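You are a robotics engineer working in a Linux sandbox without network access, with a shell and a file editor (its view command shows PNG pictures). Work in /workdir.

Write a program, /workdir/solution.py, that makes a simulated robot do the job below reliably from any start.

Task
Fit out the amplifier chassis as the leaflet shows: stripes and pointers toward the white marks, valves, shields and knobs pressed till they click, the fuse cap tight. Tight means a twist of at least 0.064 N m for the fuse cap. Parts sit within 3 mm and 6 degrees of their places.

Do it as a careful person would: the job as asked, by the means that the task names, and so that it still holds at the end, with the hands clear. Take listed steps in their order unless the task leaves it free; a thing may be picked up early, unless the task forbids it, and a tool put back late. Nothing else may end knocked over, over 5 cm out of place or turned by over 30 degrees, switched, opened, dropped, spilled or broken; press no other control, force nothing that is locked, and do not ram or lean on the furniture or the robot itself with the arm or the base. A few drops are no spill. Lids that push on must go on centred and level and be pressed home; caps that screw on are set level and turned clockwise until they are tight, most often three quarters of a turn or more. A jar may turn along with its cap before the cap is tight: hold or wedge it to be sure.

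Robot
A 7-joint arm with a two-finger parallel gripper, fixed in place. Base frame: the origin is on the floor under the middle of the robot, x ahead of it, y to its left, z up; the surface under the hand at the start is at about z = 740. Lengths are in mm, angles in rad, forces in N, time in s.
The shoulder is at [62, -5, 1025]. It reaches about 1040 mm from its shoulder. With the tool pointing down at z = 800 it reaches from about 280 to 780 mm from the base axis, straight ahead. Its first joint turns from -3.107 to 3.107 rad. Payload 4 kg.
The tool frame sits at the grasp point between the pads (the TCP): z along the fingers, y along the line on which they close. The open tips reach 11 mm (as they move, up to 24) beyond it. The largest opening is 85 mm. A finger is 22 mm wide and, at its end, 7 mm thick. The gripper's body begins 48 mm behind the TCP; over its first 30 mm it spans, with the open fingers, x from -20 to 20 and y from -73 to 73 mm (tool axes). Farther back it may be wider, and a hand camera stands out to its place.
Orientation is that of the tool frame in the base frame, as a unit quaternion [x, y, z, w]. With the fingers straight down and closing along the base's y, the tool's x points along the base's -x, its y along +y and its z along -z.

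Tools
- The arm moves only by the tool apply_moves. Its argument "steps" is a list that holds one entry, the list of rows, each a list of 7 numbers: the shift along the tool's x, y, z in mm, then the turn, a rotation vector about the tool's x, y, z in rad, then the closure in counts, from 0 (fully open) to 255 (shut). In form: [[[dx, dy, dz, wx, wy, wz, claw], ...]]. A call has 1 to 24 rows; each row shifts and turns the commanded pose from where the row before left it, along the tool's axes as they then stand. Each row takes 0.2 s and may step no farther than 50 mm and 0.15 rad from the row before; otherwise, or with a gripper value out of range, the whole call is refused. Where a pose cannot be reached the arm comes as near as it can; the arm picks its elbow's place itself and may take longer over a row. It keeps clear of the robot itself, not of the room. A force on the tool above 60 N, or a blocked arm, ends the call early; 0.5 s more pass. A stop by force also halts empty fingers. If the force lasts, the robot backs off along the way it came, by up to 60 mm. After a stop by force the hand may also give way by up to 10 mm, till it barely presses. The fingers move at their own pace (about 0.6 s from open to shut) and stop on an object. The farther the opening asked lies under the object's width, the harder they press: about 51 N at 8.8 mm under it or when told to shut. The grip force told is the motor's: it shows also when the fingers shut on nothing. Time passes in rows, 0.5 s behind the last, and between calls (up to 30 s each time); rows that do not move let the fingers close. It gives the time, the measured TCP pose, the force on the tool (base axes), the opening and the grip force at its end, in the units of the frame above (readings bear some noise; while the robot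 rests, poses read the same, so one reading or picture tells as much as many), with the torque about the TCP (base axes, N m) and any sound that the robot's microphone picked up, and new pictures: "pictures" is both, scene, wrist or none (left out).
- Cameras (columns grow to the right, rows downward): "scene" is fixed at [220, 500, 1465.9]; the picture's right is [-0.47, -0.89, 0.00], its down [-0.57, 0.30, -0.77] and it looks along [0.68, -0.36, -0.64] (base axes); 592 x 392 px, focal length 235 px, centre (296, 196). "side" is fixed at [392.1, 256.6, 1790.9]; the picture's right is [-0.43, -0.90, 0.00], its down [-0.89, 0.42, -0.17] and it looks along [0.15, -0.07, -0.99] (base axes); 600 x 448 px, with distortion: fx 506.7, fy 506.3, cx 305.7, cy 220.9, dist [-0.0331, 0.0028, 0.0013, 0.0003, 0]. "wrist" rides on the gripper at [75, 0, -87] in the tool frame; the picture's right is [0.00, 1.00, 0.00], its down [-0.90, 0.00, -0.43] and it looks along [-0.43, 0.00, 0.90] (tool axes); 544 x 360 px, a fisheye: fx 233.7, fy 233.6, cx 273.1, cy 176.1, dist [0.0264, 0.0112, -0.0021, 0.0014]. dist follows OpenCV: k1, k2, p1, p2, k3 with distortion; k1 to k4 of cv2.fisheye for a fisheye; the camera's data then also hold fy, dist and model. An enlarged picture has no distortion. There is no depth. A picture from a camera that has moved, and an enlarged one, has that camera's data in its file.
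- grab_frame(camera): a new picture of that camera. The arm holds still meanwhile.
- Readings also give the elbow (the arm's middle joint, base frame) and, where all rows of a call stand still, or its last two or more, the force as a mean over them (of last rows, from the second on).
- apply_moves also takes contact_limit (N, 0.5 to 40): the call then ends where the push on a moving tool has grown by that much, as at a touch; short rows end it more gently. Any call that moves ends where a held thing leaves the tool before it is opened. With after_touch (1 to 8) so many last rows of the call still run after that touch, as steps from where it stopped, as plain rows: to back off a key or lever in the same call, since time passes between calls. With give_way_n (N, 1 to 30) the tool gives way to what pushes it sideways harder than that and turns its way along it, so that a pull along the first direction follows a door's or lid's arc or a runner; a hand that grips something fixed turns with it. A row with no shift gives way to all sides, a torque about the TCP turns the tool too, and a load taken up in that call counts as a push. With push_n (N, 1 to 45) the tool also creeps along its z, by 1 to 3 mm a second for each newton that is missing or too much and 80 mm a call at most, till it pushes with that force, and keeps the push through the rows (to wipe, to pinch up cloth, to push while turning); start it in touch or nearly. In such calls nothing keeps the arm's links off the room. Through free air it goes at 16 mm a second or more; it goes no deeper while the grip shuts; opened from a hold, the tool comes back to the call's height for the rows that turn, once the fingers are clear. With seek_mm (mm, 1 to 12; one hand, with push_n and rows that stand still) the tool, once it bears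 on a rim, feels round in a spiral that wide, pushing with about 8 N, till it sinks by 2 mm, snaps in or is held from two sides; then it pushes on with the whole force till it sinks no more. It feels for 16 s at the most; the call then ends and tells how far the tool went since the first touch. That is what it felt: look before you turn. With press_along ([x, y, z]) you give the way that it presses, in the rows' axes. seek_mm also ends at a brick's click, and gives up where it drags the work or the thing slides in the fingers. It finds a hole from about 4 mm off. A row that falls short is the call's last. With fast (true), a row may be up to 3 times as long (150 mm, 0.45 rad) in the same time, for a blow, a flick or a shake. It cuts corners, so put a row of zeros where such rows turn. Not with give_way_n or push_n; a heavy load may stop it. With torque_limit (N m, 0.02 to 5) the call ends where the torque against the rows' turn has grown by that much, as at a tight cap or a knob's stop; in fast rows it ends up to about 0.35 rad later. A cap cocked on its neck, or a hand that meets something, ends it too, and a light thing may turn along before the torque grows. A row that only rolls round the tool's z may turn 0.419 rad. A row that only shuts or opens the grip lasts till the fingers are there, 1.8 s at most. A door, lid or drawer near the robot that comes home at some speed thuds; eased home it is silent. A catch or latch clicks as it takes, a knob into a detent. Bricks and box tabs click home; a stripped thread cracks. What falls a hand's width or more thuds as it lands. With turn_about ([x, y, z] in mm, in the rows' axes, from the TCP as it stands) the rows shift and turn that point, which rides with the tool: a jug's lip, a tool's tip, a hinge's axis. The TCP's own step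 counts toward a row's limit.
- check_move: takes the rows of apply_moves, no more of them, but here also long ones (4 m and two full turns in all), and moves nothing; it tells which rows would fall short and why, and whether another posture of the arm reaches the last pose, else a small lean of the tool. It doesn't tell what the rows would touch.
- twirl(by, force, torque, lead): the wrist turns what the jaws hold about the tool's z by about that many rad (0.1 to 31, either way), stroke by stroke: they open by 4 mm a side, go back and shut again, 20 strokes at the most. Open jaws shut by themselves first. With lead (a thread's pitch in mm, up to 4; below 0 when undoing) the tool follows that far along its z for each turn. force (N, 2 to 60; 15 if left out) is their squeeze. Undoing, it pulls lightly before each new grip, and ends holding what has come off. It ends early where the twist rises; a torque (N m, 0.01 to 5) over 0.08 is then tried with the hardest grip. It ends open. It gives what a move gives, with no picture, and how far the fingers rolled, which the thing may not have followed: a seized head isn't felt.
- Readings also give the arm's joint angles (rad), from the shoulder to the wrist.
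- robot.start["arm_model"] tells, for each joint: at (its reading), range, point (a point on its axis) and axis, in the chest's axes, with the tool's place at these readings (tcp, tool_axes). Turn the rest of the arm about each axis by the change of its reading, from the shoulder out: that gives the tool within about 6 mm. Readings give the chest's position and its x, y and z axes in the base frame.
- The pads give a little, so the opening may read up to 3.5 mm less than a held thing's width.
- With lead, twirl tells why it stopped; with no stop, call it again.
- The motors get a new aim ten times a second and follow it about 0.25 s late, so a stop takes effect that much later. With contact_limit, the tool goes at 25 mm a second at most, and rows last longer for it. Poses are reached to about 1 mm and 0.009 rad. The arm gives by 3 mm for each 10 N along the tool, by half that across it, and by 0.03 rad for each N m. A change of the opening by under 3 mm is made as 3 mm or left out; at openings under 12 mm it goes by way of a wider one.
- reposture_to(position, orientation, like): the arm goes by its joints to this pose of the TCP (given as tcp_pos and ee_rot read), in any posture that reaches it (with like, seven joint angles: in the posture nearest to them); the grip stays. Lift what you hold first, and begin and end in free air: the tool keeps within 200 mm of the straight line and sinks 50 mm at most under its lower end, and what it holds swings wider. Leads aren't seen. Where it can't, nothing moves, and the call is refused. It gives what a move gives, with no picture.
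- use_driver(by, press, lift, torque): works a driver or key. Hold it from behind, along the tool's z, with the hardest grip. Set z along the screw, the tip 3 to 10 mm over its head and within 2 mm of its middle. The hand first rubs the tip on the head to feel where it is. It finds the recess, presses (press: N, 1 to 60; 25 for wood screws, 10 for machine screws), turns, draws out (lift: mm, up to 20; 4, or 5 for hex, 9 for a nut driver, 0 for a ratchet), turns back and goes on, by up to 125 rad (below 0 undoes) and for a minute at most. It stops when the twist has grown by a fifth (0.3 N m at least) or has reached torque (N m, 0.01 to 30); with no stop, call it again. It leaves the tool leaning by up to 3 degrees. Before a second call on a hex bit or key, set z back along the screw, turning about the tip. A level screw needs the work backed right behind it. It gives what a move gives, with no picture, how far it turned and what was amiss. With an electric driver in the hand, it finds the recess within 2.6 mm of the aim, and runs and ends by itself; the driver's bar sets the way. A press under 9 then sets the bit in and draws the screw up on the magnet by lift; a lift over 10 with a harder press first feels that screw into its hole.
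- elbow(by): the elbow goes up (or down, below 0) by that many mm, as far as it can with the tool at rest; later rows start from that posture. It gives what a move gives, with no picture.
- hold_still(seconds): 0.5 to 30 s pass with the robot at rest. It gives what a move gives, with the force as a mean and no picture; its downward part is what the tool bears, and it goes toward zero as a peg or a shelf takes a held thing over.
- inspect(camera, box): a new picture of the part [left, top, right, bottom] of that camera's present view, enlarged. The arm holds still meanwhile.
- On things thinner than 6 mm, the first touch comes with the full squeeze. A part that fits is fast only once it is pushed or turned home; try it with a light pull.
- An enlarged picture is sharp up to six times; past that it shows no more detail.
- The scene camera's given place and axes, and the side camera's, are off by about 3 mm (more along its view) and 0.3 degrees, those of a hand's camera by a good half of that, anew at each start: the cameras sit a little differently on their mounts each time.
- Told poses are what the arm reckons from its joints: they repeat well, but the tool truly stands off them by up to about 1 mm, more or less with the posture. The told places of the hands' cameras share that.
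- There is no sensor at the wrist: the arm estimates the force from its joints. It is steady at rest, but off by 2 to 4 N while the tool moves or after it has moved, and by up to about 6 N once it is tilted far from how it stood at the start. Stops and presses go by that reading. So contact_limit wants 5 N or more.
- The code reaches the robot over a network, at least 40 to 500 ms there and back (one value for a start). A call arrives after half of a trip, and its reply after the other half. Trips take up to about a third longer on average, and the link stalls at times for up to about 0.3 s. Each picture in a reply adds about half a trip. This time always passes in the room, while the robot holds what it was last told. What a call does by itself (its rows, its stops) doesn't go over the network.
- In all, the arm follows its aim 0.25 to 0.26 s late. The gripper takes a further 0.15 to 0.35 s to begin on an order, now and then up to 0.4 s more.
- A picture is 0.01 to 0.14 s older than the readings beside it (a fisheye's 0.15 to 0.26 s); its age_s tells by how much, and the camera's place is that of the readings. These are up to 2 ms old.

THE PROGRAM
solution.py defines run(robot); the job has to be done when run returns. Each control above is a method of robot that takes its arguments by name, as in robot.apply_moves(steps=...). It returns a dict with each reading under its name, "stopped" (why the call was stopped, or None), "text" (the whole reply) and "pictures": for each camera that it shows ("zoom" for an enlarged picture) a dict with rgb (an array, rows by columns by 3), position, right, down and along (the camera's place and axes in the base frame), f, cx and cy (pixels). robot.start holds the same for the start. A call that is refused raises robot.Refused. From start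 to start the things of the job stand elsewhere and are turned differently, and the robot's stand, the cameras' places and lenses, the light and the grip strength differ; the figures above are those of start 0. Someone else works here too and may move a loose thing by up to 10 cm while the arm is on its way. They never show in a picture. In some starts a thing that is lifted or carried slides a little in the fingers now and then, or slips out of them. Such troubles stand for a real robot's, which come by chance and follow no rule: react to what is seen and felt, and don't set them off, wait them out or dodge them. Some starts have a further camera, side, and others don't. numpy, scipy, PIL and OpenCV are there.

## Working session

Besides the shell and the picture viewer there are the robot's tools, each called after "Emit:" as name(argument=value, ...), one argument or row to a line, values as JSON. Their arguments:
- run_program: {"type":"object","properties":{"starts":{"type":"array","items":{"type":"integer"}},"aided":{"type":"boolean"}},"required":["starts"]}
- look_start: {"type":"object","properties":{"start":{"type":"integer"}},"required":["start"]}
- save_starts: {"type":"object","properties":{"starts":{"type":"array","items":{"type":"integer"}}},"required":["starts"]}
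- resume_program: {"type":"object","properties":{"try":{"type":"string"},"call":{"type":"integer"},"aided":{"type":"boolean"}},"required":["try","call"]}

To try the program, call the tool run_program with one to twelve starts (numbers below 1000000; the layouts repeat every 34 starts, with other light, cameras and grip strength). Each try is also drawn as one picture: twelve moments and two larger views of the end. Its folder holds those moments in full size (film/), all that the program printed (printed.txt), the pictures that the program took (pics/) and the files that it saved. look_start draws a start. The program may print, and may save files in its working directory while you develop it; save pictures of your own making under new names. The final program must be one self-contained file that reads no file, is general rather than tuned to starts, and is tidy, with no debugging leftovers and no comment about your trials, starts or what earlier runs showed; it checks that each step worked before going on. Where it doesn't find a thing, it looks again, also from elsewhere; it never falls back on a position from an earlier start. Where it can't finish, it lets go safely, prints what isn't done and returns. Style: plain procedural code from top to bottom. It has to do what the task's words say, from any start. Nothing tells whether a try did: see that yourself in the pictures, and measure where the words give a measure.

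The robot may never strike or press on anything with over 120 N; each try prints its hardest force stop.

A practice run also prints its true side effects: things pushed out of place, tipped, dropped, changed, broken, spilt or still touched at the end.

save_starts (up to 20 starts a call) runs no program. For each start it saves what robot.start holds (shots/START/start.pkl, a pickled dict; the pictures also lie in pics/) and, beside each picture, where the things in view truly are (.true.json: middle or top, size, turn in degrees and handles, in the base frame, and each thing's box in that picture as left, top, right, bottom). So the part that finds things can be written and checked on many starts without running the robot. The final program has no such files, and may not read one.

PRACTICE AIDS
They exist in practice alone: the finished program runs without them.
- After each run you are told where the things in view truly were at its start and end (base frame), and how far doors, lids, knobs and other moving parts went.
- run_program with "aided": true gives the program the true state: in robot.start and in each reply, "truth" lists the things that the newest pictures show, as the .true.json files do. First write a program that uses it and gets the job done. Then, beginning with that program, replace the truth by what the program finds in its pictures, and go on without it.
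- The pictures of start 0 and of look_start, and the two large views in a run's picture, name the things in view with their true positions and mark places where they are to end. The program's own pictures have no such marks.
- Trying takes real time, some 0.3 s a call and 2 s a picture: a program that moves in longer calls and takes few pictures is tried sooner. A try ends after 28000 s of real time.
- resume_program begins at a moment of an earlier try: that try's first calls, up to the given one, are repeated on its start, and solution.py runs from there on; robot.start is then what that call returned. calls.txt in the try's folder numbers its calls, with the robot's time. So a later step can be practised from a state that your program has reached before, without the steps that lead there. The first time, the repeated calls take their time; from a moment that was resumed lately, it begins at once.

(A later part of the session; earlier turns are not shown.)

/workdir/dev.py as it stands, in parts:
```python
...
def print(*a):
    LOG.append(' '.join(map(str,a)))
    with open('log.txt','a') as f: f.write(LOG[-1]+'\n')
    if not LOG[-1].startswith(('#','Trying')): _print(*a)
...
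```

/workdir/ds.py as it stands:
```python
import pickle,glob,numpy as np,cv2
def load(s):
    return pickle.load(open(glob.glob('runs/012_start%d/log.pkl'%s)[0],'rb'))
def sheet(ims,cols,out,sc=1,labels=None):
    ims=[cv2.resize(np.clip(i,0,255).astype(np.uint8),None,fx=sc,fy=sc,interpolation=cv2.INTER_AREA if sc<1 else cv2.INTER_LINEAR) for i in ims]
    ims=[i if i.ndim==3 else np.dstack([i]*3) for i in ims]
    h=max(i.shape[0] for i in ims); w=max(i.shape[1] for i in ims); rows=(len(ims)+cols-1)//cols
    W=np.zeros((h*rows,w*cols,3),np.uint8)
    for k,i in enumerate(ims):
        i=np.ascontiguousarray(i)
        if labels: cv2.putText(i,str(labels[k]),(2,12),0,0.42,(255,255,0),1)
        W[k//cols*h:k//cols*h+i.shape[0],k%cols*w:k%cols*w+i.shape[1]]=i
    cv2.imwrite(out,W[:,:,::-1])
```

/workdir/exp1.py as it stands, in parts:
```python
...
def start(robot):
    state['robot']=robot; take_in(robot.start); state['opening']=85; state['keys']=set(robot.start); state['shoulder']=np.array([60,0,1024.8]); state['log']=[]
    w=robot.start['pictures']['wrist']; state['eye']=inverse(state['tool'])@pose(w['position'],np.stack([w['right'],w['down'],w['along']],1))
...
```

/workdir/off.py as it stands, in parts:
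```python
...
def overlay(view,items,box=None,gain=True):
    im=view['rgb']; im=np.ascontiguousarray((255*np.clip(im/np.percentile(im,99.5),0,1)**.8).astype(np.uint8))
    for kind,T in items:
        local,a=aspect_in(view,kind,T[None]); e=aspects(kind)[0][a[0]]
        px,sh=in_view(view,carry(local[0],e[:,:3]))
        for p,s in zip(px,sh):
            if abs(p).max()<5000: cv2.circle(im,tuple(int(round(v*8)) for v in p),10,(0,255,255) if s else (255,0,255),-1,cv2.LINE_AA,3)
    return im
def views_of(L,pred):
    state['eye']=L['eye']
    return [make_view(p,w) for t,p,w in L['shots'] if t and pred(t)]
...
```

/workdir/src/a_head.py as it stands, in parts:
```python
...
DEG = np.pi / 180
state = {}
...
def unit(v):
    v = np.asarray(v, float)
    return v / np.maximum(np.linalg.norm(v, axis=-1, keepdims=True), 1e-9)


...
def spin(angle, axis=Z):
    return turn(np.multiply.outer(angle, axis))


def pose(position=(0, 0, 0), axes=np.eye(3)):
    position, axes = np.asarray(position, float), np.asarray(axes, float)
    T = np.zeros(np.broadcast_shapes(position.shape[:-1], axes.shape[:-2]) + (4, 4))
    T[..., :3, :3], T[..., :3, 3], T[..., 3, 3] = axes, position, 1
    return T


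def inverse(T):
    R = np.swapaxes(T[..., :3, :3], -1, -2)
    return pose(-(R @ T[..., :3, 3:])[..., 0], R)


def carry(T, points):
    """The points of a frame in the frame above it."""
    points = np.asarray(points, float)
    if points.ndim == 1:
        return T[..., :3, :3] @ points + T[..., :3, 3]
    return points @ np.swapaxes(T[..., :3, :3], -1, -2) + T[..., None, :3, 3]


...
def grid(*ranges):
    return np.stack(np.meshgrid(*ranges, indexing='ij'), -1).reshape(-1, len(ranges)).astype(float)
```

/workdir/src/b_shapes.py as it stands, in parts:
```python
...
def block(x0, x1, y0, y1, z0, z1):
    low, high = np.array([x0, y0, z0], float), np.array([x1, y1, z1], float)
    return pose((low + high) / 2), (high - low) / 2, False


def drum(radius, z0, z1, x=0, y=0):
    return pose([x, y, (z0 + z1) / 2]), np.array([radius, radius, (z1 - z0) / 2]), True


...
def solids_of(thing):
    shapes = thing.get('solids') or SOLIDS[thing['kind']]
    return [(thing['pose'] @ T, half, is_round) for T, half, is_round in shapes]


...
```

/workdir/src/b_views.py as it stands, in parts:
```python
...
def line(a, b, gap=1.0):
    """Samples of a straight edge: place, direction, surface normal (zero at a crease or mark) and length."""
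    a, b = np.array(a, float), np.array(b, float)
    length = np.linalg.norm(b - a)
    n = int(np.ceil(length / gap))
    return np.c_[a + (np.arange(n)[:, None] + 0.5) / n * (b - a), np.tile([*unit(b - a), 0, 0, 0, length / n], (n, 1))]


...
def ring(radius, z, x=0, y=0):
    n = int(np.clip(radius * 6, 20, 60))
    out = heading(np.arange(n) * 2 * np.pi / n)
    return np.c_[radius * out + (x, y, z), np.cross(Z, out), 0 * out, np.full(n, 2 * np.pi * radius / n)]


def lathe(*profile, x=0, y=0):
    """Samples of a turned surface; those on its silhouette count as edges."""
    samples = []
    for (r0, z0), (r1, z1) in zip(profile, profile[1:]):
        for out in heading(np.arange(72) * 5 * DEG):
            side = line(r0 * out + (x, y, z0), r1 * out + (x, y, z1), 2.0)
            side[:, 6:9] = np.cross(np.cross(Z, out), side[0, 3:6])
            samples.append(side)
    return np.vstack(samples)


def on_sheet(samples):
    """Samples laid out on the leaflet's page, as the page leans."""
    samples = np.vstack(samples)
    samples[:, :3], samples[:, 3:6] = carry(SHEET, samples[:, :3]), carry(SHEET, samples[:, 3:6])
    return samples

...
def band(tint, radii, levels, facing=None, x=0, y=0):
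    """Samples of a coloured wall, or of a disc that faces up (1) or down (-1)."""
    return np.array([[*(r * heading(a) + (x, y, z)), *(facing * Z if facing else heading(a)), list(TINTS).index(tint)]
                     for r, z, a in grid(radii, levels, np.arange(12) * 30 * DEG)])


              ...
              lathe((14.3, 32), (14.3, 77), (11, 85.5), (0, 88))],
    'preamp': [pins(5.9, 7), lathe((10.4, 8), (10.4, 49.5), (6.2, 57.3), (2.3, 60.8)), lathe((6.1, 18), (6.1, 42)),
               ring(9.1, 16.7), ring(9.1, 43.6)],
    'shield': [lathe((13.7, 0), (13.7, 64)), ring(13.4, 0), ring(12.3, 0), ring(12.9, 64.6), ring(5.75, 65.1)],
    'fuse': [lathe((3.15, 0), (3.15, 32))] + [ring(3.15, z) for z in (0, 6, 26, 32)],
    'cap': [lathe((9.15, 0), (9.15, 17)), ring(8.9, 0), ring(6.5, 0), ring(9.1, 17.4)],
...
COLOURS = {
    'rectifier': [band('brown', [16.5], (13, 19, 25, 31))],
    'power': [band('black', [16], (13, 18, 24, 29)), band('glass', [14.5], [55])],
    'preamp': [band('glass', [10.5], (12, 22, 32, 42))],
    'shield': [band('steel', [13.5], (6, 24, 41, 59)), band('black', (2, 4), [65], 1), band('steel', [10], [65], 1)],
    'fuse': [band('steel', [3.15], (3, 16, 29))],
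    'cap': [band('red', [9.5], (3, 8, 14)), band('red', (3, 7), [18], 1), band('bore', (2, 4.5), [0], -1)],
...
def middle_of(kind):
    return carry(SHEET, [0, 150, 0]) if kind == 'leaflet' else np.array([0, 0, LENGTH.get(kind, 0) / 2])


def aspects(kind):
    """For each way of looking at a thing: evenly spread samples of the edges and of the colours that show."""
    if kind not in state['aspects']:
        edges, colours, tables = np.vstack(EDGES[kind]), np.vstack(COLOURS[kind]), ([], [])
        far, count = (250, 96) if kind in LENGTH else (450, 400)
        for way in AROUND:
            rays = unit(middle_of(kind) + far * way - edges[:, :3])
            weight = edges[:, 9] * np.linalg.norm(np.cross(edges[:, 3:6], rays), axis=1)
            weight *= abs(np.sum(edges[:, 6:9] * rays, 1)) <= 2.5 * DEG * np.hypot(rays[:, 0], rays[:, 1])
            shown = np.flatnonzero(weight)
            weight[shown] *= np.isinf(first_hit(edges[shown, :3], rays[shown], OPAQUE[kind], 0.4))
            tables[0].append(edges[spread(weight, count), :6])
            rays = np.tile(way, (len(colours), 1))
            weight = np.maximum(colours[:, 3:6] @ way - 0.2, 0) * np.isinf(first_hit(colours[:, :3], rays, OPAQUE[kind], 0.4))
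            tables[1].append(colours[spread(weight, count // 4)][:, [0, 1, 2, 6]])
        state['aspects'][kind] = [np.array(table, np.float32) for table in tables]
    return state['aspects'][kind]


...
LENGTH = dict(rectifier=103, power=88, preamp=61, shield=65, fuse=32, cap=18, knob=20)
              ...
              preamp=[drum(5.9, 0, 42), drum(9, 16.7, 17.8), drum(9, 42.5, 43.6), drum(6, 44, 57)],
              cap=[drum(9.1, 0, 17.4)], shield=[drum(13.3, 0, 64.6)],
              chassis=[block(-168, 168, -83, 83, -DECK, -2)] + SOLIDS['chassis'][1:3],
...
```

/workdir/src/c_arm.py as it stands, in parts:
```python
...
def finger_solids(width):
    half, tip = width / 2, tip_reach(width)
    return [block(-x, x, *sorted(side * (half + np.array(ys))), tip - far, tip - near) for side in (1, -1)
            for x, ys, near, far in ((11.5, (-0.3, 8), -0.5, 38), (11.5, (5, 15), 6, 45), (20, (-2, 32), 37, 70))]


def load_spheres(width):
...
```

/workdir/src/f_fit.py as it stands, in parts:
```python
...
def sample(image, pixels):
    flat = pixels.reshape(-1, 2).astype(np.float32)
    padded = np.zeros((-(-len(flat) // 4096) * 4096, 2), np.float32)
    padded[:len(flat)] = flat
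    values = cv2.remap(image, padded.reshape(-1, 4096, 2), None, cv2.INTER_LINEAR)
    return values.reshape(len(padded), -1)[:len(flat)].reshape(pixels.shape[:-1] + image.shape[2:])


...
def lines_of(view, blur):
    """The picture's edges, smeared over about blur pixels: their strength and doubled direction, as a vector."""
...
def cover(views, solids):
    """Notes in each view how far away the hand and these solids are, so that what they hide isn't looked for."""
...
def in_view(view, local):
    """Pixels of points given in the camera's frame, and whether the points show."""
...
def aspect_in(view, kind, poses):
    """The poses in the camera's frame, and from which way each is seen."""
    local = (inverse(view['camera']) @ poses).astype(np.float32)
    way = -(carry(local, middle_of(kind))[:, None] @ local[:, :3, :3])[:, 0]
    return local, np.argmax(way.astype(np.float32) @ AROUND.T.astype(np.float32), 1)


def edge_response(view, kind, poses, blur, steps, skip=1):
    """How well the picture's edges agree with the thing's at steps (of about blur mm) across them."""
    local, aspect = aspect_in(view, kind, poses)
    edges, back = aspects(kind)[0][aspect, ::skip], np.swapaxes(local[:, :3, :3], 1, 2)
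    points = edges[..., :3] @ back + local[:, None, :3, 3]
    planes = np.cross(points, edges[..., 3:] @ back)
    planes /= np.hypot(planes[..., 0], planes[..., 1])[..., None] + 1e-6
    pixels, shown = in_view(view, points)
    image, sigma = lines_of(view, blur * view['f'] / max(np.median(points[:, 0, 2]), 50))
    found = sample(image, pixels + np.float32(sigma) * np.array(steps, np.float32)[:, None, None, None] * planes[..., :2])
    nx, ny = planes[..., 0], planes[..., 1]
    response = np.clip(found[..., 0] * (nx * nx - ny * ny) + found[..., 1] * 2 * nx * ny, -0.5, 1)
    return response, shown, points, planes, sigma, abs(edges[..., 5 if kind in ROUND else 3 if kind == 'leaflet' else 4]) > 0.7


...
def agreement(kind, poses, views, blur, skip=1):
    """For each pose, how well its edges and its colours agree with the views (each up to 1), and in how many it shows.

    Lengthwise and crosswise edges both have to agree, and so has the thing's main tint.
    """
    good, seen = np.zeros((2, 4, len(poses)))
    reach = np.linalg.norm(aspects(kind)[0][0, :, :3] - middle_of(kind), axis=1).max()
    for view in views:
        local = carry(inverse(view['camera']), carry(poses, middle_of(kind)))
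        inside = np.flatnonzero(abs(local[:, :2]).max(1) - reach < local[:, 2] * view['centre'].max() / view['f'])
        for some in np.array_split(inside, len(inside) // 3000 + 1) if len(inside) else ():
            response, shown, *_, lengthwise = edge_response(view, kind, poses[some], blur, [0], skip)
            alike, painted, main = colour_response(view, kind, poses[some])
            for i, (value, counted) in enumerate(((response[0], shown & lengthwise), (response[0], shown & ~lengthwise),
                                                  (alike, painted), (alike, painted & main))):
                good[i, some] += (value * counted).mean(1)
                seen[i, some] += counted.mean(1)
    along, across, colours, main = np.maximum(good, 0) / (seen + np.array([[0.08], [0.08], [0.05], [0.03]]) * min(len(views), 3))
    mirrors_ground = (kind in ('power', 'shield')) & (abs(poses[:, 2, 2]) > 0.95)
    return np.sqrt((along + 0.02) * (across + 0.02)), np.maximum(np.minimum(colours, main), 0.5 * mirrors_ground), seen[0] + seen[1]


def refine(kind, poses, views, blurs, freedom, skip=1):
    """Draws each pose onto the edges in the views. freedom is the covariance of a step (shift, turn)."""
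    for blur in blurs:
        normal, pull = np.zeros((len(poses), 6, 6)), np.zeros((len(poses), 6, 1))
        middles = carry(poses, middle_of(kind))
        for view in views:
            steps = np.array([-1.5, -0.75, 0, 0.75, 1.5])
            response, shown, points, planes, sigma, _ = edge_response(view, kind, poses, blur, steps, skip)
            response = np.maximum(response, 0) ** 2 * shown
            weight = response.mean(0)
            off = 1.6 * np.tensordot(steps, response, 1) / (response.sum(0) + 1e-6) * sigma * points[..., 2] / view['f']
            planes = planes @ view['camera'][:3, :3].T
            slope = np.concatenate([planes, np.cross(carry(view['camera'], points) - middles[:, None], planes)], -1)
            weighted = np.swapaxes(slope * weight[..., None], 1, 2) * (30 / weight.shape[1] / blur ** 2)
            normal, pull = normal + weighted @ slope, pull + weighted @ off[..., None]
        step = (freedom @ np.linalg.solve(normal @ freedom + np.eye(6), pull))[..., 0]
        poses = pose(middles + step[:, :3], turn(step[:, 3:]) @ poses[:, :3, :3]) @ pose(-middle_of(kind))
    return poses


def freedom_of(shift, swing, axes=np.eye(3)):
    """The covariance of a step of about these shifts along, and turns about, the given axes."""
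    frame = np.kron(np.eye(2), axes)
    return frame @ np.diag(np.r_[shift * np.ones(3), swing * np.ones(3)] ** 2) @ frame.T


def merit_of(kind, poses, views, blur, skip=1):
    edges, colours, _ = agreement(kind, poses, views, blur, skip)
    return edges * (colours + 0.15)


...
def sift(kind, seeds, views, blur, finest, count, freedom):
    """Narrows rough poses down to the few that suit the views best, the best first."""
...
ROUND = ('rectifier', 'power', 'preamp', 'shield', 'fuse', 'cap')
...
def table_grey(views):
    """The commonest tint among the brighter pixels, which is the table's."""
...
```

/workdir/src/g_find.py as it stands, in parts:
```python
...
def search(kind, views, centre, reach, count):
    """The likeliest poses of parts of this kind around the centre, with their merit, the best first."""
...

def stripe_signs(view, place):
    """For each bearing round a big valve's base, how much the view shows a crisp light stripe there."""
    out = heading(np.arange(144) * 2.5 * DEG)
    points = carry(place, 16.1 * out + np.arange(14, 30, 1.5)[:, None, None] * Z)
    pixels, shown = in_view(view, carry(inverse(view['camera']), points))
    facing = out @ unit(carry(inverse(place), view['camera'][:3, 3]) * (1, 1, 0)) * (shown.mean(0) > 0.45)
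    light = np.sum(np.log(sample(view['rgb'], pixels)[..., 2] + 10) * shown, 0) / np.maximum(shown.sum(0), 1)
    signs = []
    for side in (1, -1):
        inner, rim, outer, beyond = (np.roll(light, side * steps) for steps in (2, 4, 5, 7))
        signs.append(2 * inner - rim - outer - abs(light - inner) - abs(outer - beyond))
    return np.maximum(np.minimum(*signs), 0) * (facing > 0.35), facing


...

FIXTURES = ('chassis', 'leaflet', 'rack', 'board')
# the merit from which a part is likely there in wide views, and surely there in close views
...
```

View /tmp/a.png

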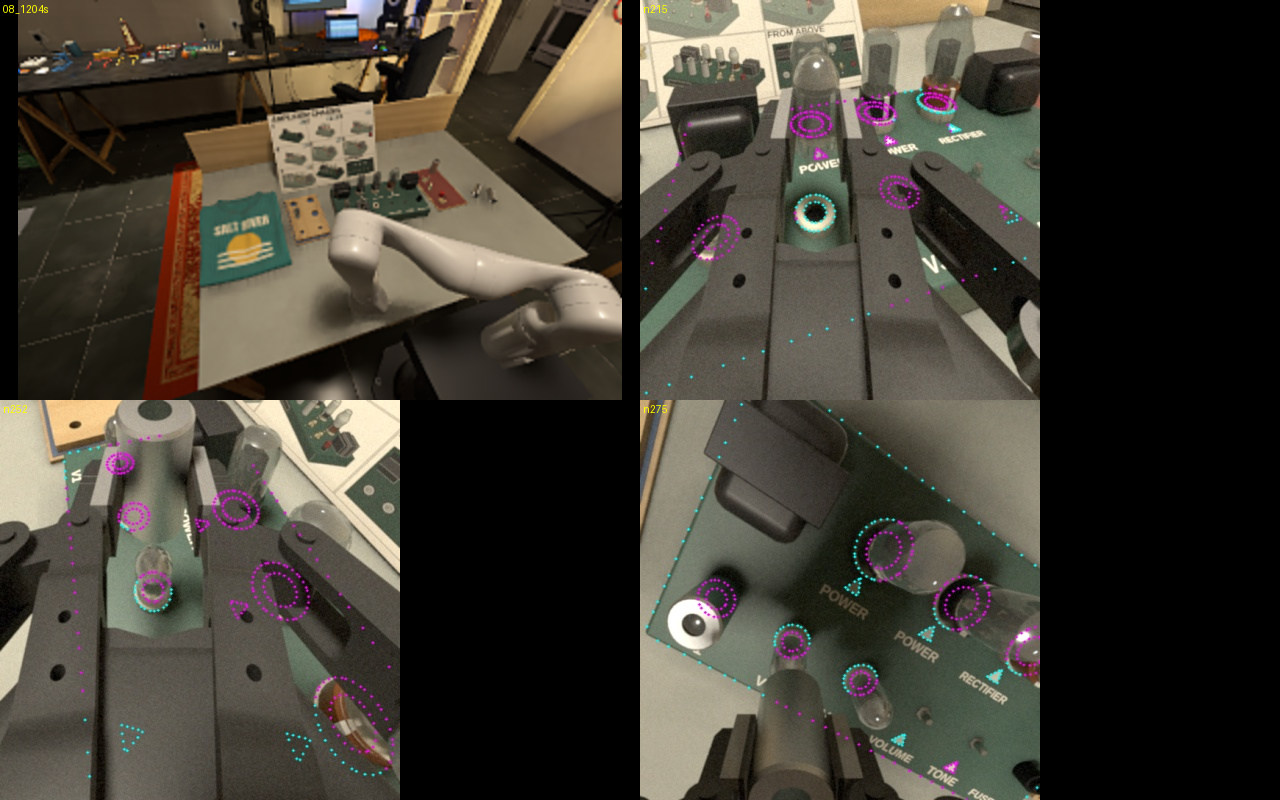

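```bash
cd /workdir
cp -r src src_bak_017 && python3 - <<'E'
def sub(p,a,b,n=1):
    s=open(p).read(); assert s.count(a)>=1,(p,a); open(p,'w').write(s.replace(a,b) if n==0 else s.replace(a,b,n))
p='src/b_views.py'
sub(p,'''            samples.append(side)
    return np.vstack(samples)
''','''            samples.append(side)
    slopes = [np.arctan2(r0 - r1, z1 - z0) for (r0, z0), (r1, z1) in zip(profile, profile[1:])]
    for (r, z), before, after in zip(profile[1:], slopes, slopes[1:]):
        for slope in np.arange(before + 2.5 * DEG, after, 5 * DEG):
            crease = ring(r, z, x, y)
            crease[:, 6:9] = np.cos(slope) * np.cross(crease[:, 3:6], Z) + np.sin(slope) * Z
            samples.append(crease)
    return np.vstack(samples)
''')
sub(p,"""<= 2.5 * DEG * np.hypot(rays[:, 0], rays[:, 1])
""","""<= 2.5 * DEG * abs(np.sum(np.cross(edges[:, 6:9], edges[:, 3:6]) * rays, 1))
""")
sub(p,"""    'rectifier': [band('brown', [16.5], (13, 19, 25, 31))],
    'power': [band('black', [16], (13, 18, 24, 29)), band('glass', [14.5], [55])],
    'preamp': [band('glass', [10.5], (12, 22, 32, 42))],""","""    'rectifier': [band('brown', [16.5], (13, 19, 25, 31)), band('steel', [5], [103], 1)],
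    'power': [band('black', [16], (13, 18, 24, 29)), band('glass', [14.5], [55]), band('steel', [7], [88], 1)],
    'preamp': [band('glass', [10.5], (12, 22, 32, 42)), band('glass', [4], [61], 1)],""")
sub(p,"""    'fuse': [band('steel', [3.15], (3, 16, 29))],""","""    'fuse': [band('steel', [3.15], (3, 16, 29)), band('steel', [1.5], [32], 1)],""")
sub(p,"""    'fuse': [lathe((3.15, 0), (3.15, 32))] + [ring(3.15, z) for z in (0, 6, 26, 32)],""",
"""    'fuse': [lathe((3.15, 0), (3.15, 32)), line((0, 0, 6), (0, 0, 26))] + [ring(3.15, z) for z in (0, 6, 26, 32)],""")
sub(p,"""              cap=[drum(9.1, 0, 17.4)],""","""              fuse=[drum(3.15, 0, 6), drum(3.15, 26, 32)], cap=[drum(9.1, 0, 17.4)],""")
p='src/f_fit.py'
sub(p,'''    """Draws each pose onto the edges in the views. freedom is the covariance of a step (shift, turn)."""
    for blur in blurs:''','''    """Draws each pose onto the edges in the views. freedom is the covariance of its error (shift, turn)."""
    gone = np.zeros((len(poses), 6, 1))
    for blur in blurs:''')
sub(p,'''        step = (freedom @ np.linalg.solve(normal @ freedom + np.eye(6), pull))[..., 0]
''','''        step = (freedom @ np.linalg.solve(normal @ freedom + np.eye(6), pull + normal @ gone) - gone)[..., 0]
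        gone += step[..., None]
''')
sub(p,'''    along, across, colours, main = np.maximum(good, 0) / (seen + np.array([[0.08], [0.08], [0.05], [0.03]]) * min(len(views), 3))
    mirrors_ground = (kind in ('power', 'shield')) & (abs(poses[:, 2, 2]) > 0.95)
''','''    doubt = np.array([[0.08], [0.08], [0.05], [0.03]]) * min(len(views), 3)
    along, across, colours, main = (np.maximum(good, 0) + 0.4 * doubt * (np.arange(4) > 1)[:, None]) / (seen + doubt)
    mirrors_ground = (kind in ('power', 'shield', 'preamp')) & (abs(poses[:, 2, 2]) > 0.95) | (kind == 'fuse')
''')
p='src/c_arm.py'
sub(p,'''    return [block(-x, x, *sorted(side * (half + np.array(ys))), tip - far, tip - near) for side in (1, -1)
            for x, ys, near, far in ((11.5, (-0.3, 8), -0.5, 38), (11.5, (5, 15), 6, 45), (20, (-2, 32), 37, 70))]
''','''    return [block(-x, x, *sorted(side * (half + np.array(ys))), tip - far, tip - near) for side in (1, -1)
            for x, ys, near, far in ((11.5, (-0.3, 8), -0.5, 38), (11.5, (5, 15), 6, 45), (20, (-2, 32), 37, 70))
            ] + [block(-21, 21, -62, 62, -100, -50)]
''')
E
cat t2.py | head -40; cat > t12.py <<'E'
exec(open('/workdir/off.py').read())
F=pickle.load(open('tmp/f2.pkl','rb')); print(type(F),len(F)); k=list(F)[0] if isinstance(F,dict) else 0; print(k,F[k] if not isinstance(F[k],dict) else F[k].keys())
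E
python3 t12.py | cut -c1-400
```

```text
exec(open('/workdir/off.py').read())
out={}
for s in map(int,sys.argv[2:]):
    state['eye_fix']=np.eye(4)
    L=load(s); th=truth_things(L)
    V=views_of(L,lambda t:t[0]=='chassis'); cover(V,[]); T0=th['chassis']['pose']
    calibrate(th['chassis'],V)
    print(s,'chassis',(inverse(T0)@th['chassis']['pose'])[:3,3],'eye',state['eye_fix'][:3,3])
    for k in('rack','board'):
        V=views_of(L,lambda t:t[0]==k); cover(V,solids_of(th['chassis'])+solids_of(th['leaflet'])[:1])
        T0=th[k]['pose']; th[k]['pose']=refine(k,T0[None],V,[3,2,2,1.4,1,1,.7,.7],freedom_of(5,(0,0,.03)))[0]
        print('   ',k,(inverse(T0)@th[k]['pose'])[:3,3],np.array(agreement(k,th[k]['pose'][None],V,.7)).T[0])
    rec=dict(eye_fix=state['eye_fix'],things=th,parts={})
    for (k,c),t in L['truth'].items():
        V=views_of(L,lambda t:t[:2]==(k,c))
        if len(V)<2: continue
        t0=time.time()
        cover(V,sum([solids_of(th[n]) for n in('chassis','rack','board')],[]))
        R=bearings(k,(30 if k=='knob' else 15)*DEG)
        seeds=(pose(np.array(c)+grid(*[(-2,2)]*3)[:,None],R)@pose(-middle_of(k))).reshape(-1,4,4)
        P=sift(k,seeds,V,2.0,.4,100,freedom_of(4,.2))
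        e,cc,vis=agreement(k,P,V,.4)
        T=P[0]; rec['parts'][(k,c)]=T
        print('   ',k,'tilt',t['tilt'],round(np.degrees(np.arccos(T[2,2]))),'d',carry(T,middle_of(k))-c,'e',e[:3],'vis %.1f t %.1f'%(vis[0],time.time()-t0))
    out[s]=rec
pickle.dump(out,open(sys.argv[1],'wb'))
<class 'dict'> 6
74 dict_keys(['eye_fix', 'things', 'parts'])
```

```bash
cd /workdir && cat > t12.py <<'E'
exec(open('/workdir/off.py').read())
F={**pickle.load(open('tmp/f1.pkl','rb')),**pickle.load(open('tmp/f2.pkl','rb'))}
out=[]
for s,rec in sorted(F.items()):
    L=load(s); state['eye_fix']=rec['eye_fix']; th=rec['things']
    state['eye']=L['eye']; state['grey']=table_grey(views_of(L,lambda t:t[0] in('wide','extra')))
    for (k,c),T in rec['parts'].items():
        V=views_of(L,lambda t:t[:2]==(k,c))
        others=sum([solids_of(th[n]) for n in('chassis','rack','board')],[])+sum([solids_of(dict(kind=kk,pose=TT)) for (kk,cc),TT in rec['parts'].items() if cc!=c],[])
        cover(V,others)
        out.append(dict(s=s,kind=k,pose=T,truth=L['truth'][(k,c)],grey=state['grey'],views=[{a:(x.astype(np.uint8) if a=='rgb' else x) for a,x in v.items()} for v in V]))
pickle.dump(out,open('tmp/close.pkl','wb')); print(len(out))
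E
export OMP_NUM_THREADS=1; python3 t12.py; cat > t13.py <<'E'
exec(open('/workdir/off.py').read())
D=pickle.load(open('tmp/close.pkl','rb')); ims=[]
for i,d in enumerate(D):
    k=d['kind']
    if k not in sys.argv[1:]: continue
    state['grey']=d['grey']; V=[dict(v,rgb=v['rgb'].astype(np.float32)) for v in d['views']]
    m=middle_of(k); res=[]
    for flip in (0,np.pi):
        seeds=d['pose']@pose(m+np.linspace(-.2,.2,11)[:,None]*LENGTH[k]*Z)@pose(axes=spin(flip,Y))@pose(-m)
        P=sift(k,seeds,V,1.3,.4,11,freedom_of(3,.1))[:1]; res.append((merit_of(k,P,V,.4)[0],P[0],np.array(agreement(k,P,V,.4))[:2,0]))
    res.sort(key=lambda e:-e[0]); d['pose']=res[0][1]
    print(i,d['s'],k,'tilt',d['truth']['tilt'],'%.0f'%np.degrees(np.arccos(res[0][1][2,2])),len(V),res[0][2],res[1][2],'%.2f'%(res[0][0]/res[1][0]))
    if 20<d['truth']['tilt']<160:
        for v in V[:3]: ims.append(cv2.resize(overlay(v,[])[70:-70,70:-70],(200,200),interpolation=cv2.INTER_AREA)); cv2.putText(ims[-1],str(i),(2,14),0,.5,(255,255,0))
ims+=[ims[0]*0]*(-len(ims)%6)
cv2.imwrite('/tmp/a.png',np.vstack([np.hstack(ims[k:k+6]) for k in range(0,min(len(ims),36),6)])[:,:,::-1])
E
python3 t13.py preamp
```

```text
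65
2 68 preamp tilt 48 130 3 [0.29 0.84] [0.33 0.71] 1.01
10 69 preamp tilt 90 90 3 [0.55 0.94] [0.43 0.95] 1.28
15 70 preamp tilt 0 0 3 [0.46 0.66] [0.43 0.5 ] 1.33
16 70 preamp tilt 90 91 3 [0.45 0.9 ] [0.32 0.91] 1.38
21 71 preamp tilt 90 90 3 [0.45 0.94] [0.36 0.95] 1.24
27 72 preamp tilt 90 90 3 [0.63 0.93] [0.48 0.93] 1.31
32 73 preamp tilt 90 91 3 [0.54 0.9 ] [0.39 0.96] 1.30
43 75 preamp tilt 90 91 3 [0.51 0.95] [0.36 0.94] 1.43
61 79 preamp tilt 90 91 3 [0.53 0.91] [0.4  0.92] 1.34
63 79 preamp tilt 90 91 3 [0.57 0.94] [0.44 0.94] 1.31
```

View /tmp/a.png

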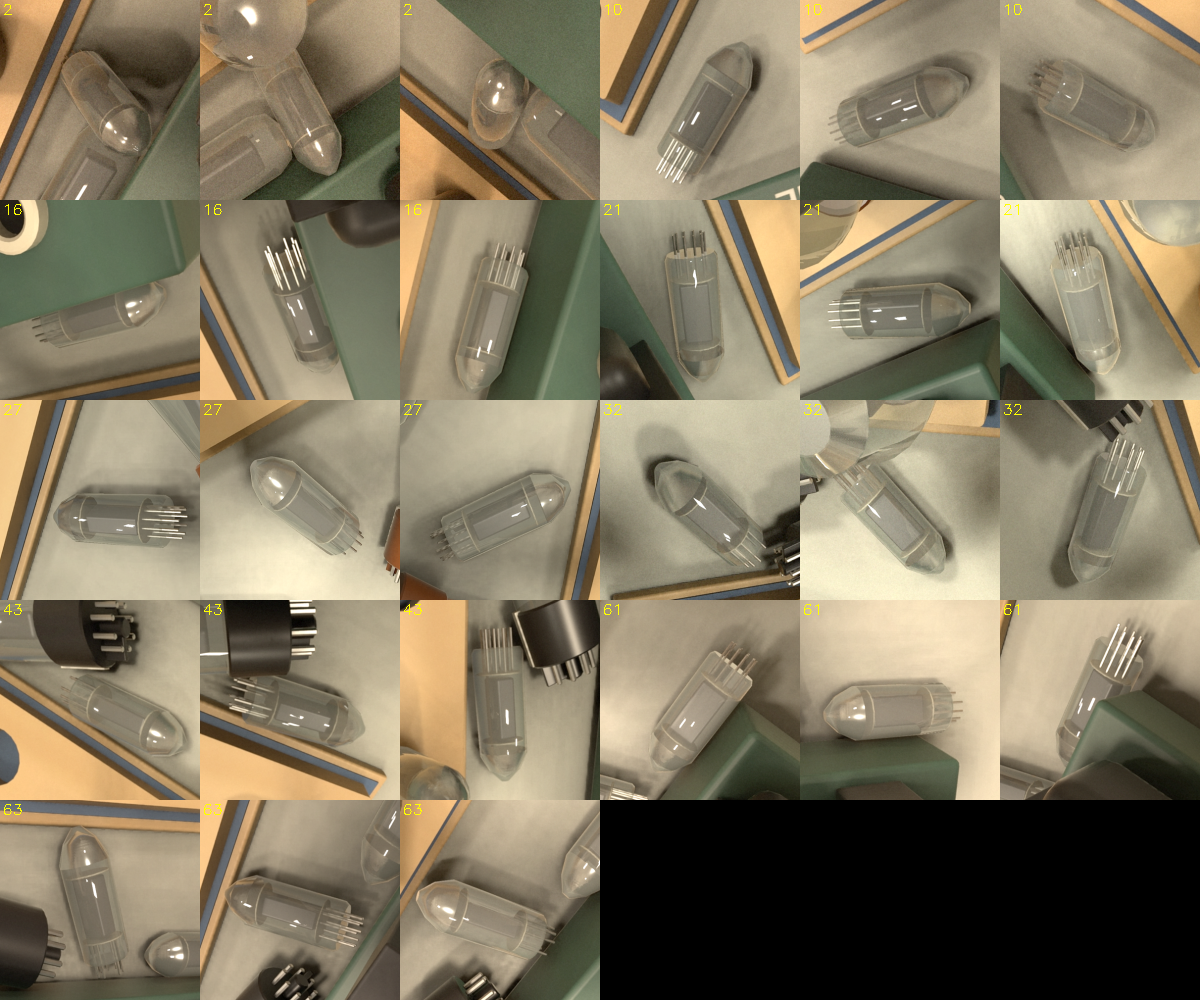

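```bash
cd /workdir && export OMP_NUM_THREADS=1; sed -i "s/'preamp': \[pins(5.9, 7),/'preamp': [pins(5.9, 15),/" src/b_views.py && python3 t13.py preamp | cut -d' ' -f1,5- && python3 t13.py shield cap
```

```text
2 48 130 3 [0.27 0.83] [0.31 0.68] 1.06
10 90 90 3 [0.53 0.95] [0.39 0.95] 1.34
15 0 1 3 [0.46 0.66] [0.39 0.5 ] 1.45
16 90 92 3 [0.43 0.9 ] [0.31 0.92] 1.39
21 90 89 3 [0.47 0.94] [0.32 0.95] 1.45
27 90 90 3 [0.62 0.93] [0.46 0.93] 1.33
32 90 91 3 [0.53 0.9 ] [0.36 0.96] 1.38
43 90 92 3 [0.5  0.95] [0.33 0.95] 1.54
61 90 91 3 [0.52 0.91] [0.37 0.91] 1.39
63 90 91 3 [0.56 0.95] [0.41 0.93] 1.39
1 68 shield tilt 90 88 3 [0.47 0.74] [0.41 0.67] 1.26
3 68 shield tilt 78 101 3 [0.41 0.87] [0.42 0.8 ] 1.02
4 68 shield tilt 90 90 3 [0.51 0.83] [0.44 0.79] 1.21
8 69 shield tilt 90 89 3 [0.6 0.9] [0.55 0.87] 1.11
9 69 shield tilt 90 90 3 [0.53 0.85] [0.43 0.84] 1.25
13 69 cap tilt 88 89 3 [0.61 0.89] [0.58 0.76] 1.22
14 70 shield tilt 104 104 3 [0.59 0.73] [0.51 0.65] 1.27
19 70 cap tilt 88 91 2 [0.66 0.78] [0.7  0.72] 1.00
22 71 shield tilt 90 89 3 [0.58 0.85] [0.58 0.77] 1.08
28 72 shield tilt 90 90 3 [0.66 0.8 ] [0.59 0.79] 1.13
33 73 shield tilt 90 90 3 [0.62 0.75] [0.59 0.77] 1.02
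36 73 cap tilt 87 86 3 [0.74 0.87] [0.71 0.84] 1.07
37 74 shield tilt 90 90 3 [0.58 0.87] [0.54 0.9 ] 1.04
38 74 shield tilt 100 100 3 [0.61 0.9 ] [0.57 0.79] 1.19
44 75 shield tilt 100 79 3 [0.5 0.8] [0.47 0.84] 1.04
46 76 shield tilt 80 99 3 [0.63 0.86] [0.63 0.81] 1.04
47 76 shield tilt 80 99 3 [0.58 0.85] [0.61 0.75] 1.07
48 76 cap tilt 0 0 3 [0.64 0.78] [0.5 0.2] 3.41
51 77 shield tilt 102 102 3 [0.56 0.85] [0.5 0.8] 1.18
54 77 cap tilt 88 87 3 [0.56 0.7 ] [0.52 0.59] 1.23
55 78 shield tilt 90 90 3 [0.68 0.92] [0.62 0.91] 1.10
56 78 shield tilt 90 89 2 [0.74 0.9 ] [0.69 0.85] 1.14
58 78 cap tilt 88 88 2 [0.71 0.78] [0.71 0.73] 1.06
62 79 shield tilt 90 89 3 [0.54 0.88] [0.55 0.85] 1.00
```

View /tmp/a.png

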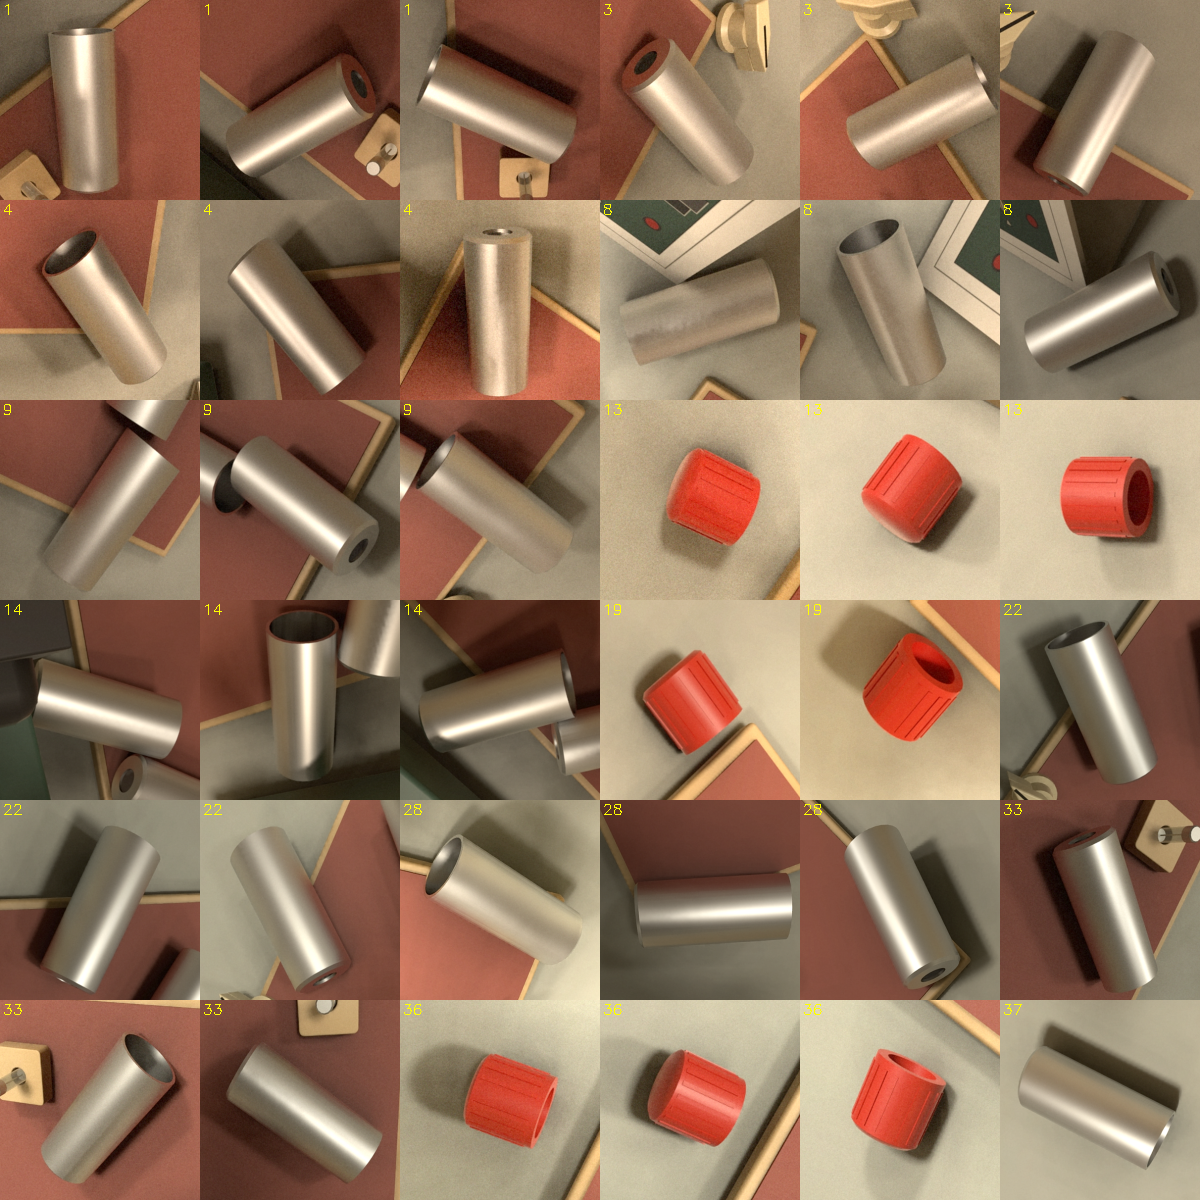

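```bash
cd /workdir && cat > ed.py <<'E'
def sub(p,a,b,n=1):
    p='/workdir/'+p; s=open(p).read(); assert s.count(a)>=1,(p,a); open(p,'w').write(s.replace(a,b) if n==0 else s.replace(a,b,n))
def between(p,a,b,new):
    """replace from the start of a up to (not including) b"""
    p='/workdir/'+p; s=open(p).read(); i=s.index(a); j=s.index(b,i+1) if b else len(s); open(p,'w').write(s[:i]+new+s[j:])
def fn(p,name,new):
    """replace a whole top-level function"""
    import re
    p='/workdir/'+p; s=open(p).read(); i=s.index('def %s('%name); m=re.search(r'\n\n\n(?=\S)',s[i:]); j=i+m.start() if m else len(s)-1
    open(p,'w').write(s[:i]+new.strip('\n')+s[j:] if new.strip() else s[:i]+s[j+3:])
E
python3 - <<'E'
exec(open('/workdir/ed.py').read())
p='src/f_fit.py'
fn(p,'edge_response','''
def edge_response(view, kind, poses, blur, steps, skip=1, edges=None):
    """How well the picture's edges agree with the thing's (or with those given) at steps of about blur mm across them."""
    local, aspect = aspect_in(view, kind, poses)
    edges, back = aspects(kind)[0][aspect, ::skip] if edges is None else edges, np.swapaxes(local[:, :3, :3], 1, 2)
    points = edges[..., :3] @ back + local[:, None, :3, 3]
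    planes = np.cross(points, edges[..., 3:6] @ back)
    planes /= np.hypot(planes[..., 0], planes[..., 1])[..., None] + 1e-6
    pixels, shown = in_view(view, points)
    image, sigma = lines_of(view, blur * view['f'] / max(np.median(points[:, 0, 2]), 50))
    found = sample(image, pixels + np.float32(sigma) * np.array(steps, np.float32)[:, None, None, None] * planes[..., :2])
    nx, ny = planes[..., 0], planes[..., 1]
    response = np.clip(found[..., 0] * (nx * nx - ny * ny) + found[..., 1] * 2 * nx * ny, -0.5, 1)
    return response, shown, points, planes, sigma, abs(edges[..., 5 if kind in ROUND else 3 if kind == 'leaflet' else 4]) > 0.7
''')
p='src/g_find.py'
sub(p,'def stripe_signs(','''def end_for_end(kind, place):
    return place @ pose(LENGTH[kind] * Z, spin(np.pi, Y))


def mouth_sign(view, kind, place):
    """How plainly the view shows the round opening that marks one end of a shield or cap, and how well it sees that end."""
    radius, z = MOUTHS[kind]
    places = place @ pose(grid(*[(-0.5, 0, 0.5)] * 2, np.arange(-1.2, 1.3, 0.4)))
    response, shown, *_ = edge_response(view, kind, places, 0.3, [0], edges=ring(radius, z))
    facing = unit(carry(inverse(place), view['camera'][:3, 3]) - z * Z)[2] * (1 if z else -1)
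    return (response[0] * shown).sum(1).max() / max(shown.sum(1).max(), 1), facing * (shown.mean() > 0.6)


def stripe_signs(''')
sub(p,"FIXTURES = (","MOUTHS = dict(shield=(5.75, 65), cap=(6.5, 0))\nFIXTURES = (")
E
cat > t14.py <<'E'
exec(open('/workdir/off.py').read())
D=pickle.load(open('tmp/close.pkl','rb'))
for i,d in enumerate(D):
    k=d['kind']
    if k not in MOUTHS: continue
    state['grey']=d['grey']; V=[dict(v,rgb=v['rgb'].astype(np.float32)) for v in d['views']]
    r=[[mouth_sign(v,k,P) for v in V] for P in (d['pose'],end_for_end(k,d['pose']))]
    print(i,k,d['truth']['tilt'],'%.0f'%np.degrees(np.arccos(d['pose'][2,2,])),' | '.join(' '.join('%.2f@%.2f'%e for e in x if e[1]>.1) for x in r))
E
export OMP_NUM_THREADS=1; python3 t14.py
```

```text
1 shield 90 90 0.76@0.36 | 
3 shield 78 79 0.91@0.40 0.26@0.11 | 0.32@0.12
4 shield 90 90 0.59@0.18 | 0.13@0.36
8 shield 90 89 0.79@0.22 | -0.02@0.31
9 shield 90 90 0.51@0.35 | 0.35@0.18
13 cap 88 89 0.90@0.43 | 0.33@0.24 0.52@0.21
14 shield 104 104  | 0.04@0.41 0.39@0.13
19 cap 88 89 0.86@0.41 | 
22 shield 90 90 0.62@0.18 | 0.24@0.21
28 shield 90 90 0.86@0.27 | 0.09@0.31
33 shield 90 90 0.71@0.15 | 0.12@0.36
36 cap 87 86 0.75@0.14 | 0.42@0.28
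37 shield 90 90 0.28@0.11 | 0.40@0.10
38 shield 100 100 0.81@0.14 | 0.11@0.30 0.47@0.22
44 shield 100 101 0.78@0.16 | 0.30@0.18 0.34@0.35
46 shield 80 81 0.63@0.15 0.88@0.32 | 0.28@0.20
47 shield 80 81 0.85@0.52 | 
48 cap 0 0  | 0.07@0.87 0.29@0.87 0.04@0.87
51 shield 102 78 0.18@0.52 | 
54 cap 88 88 0.73@0.35 | 0.25@0.41
55 shield 90 90 0.87@0.35 | 0.39@0.11
56 shield 90 89  | 0.36@0.12
58 cap 88 94  | 0.81@0.17 0.65@0.11
62 shield 90 91 0.81@0.32 | 0.28@0.23
```

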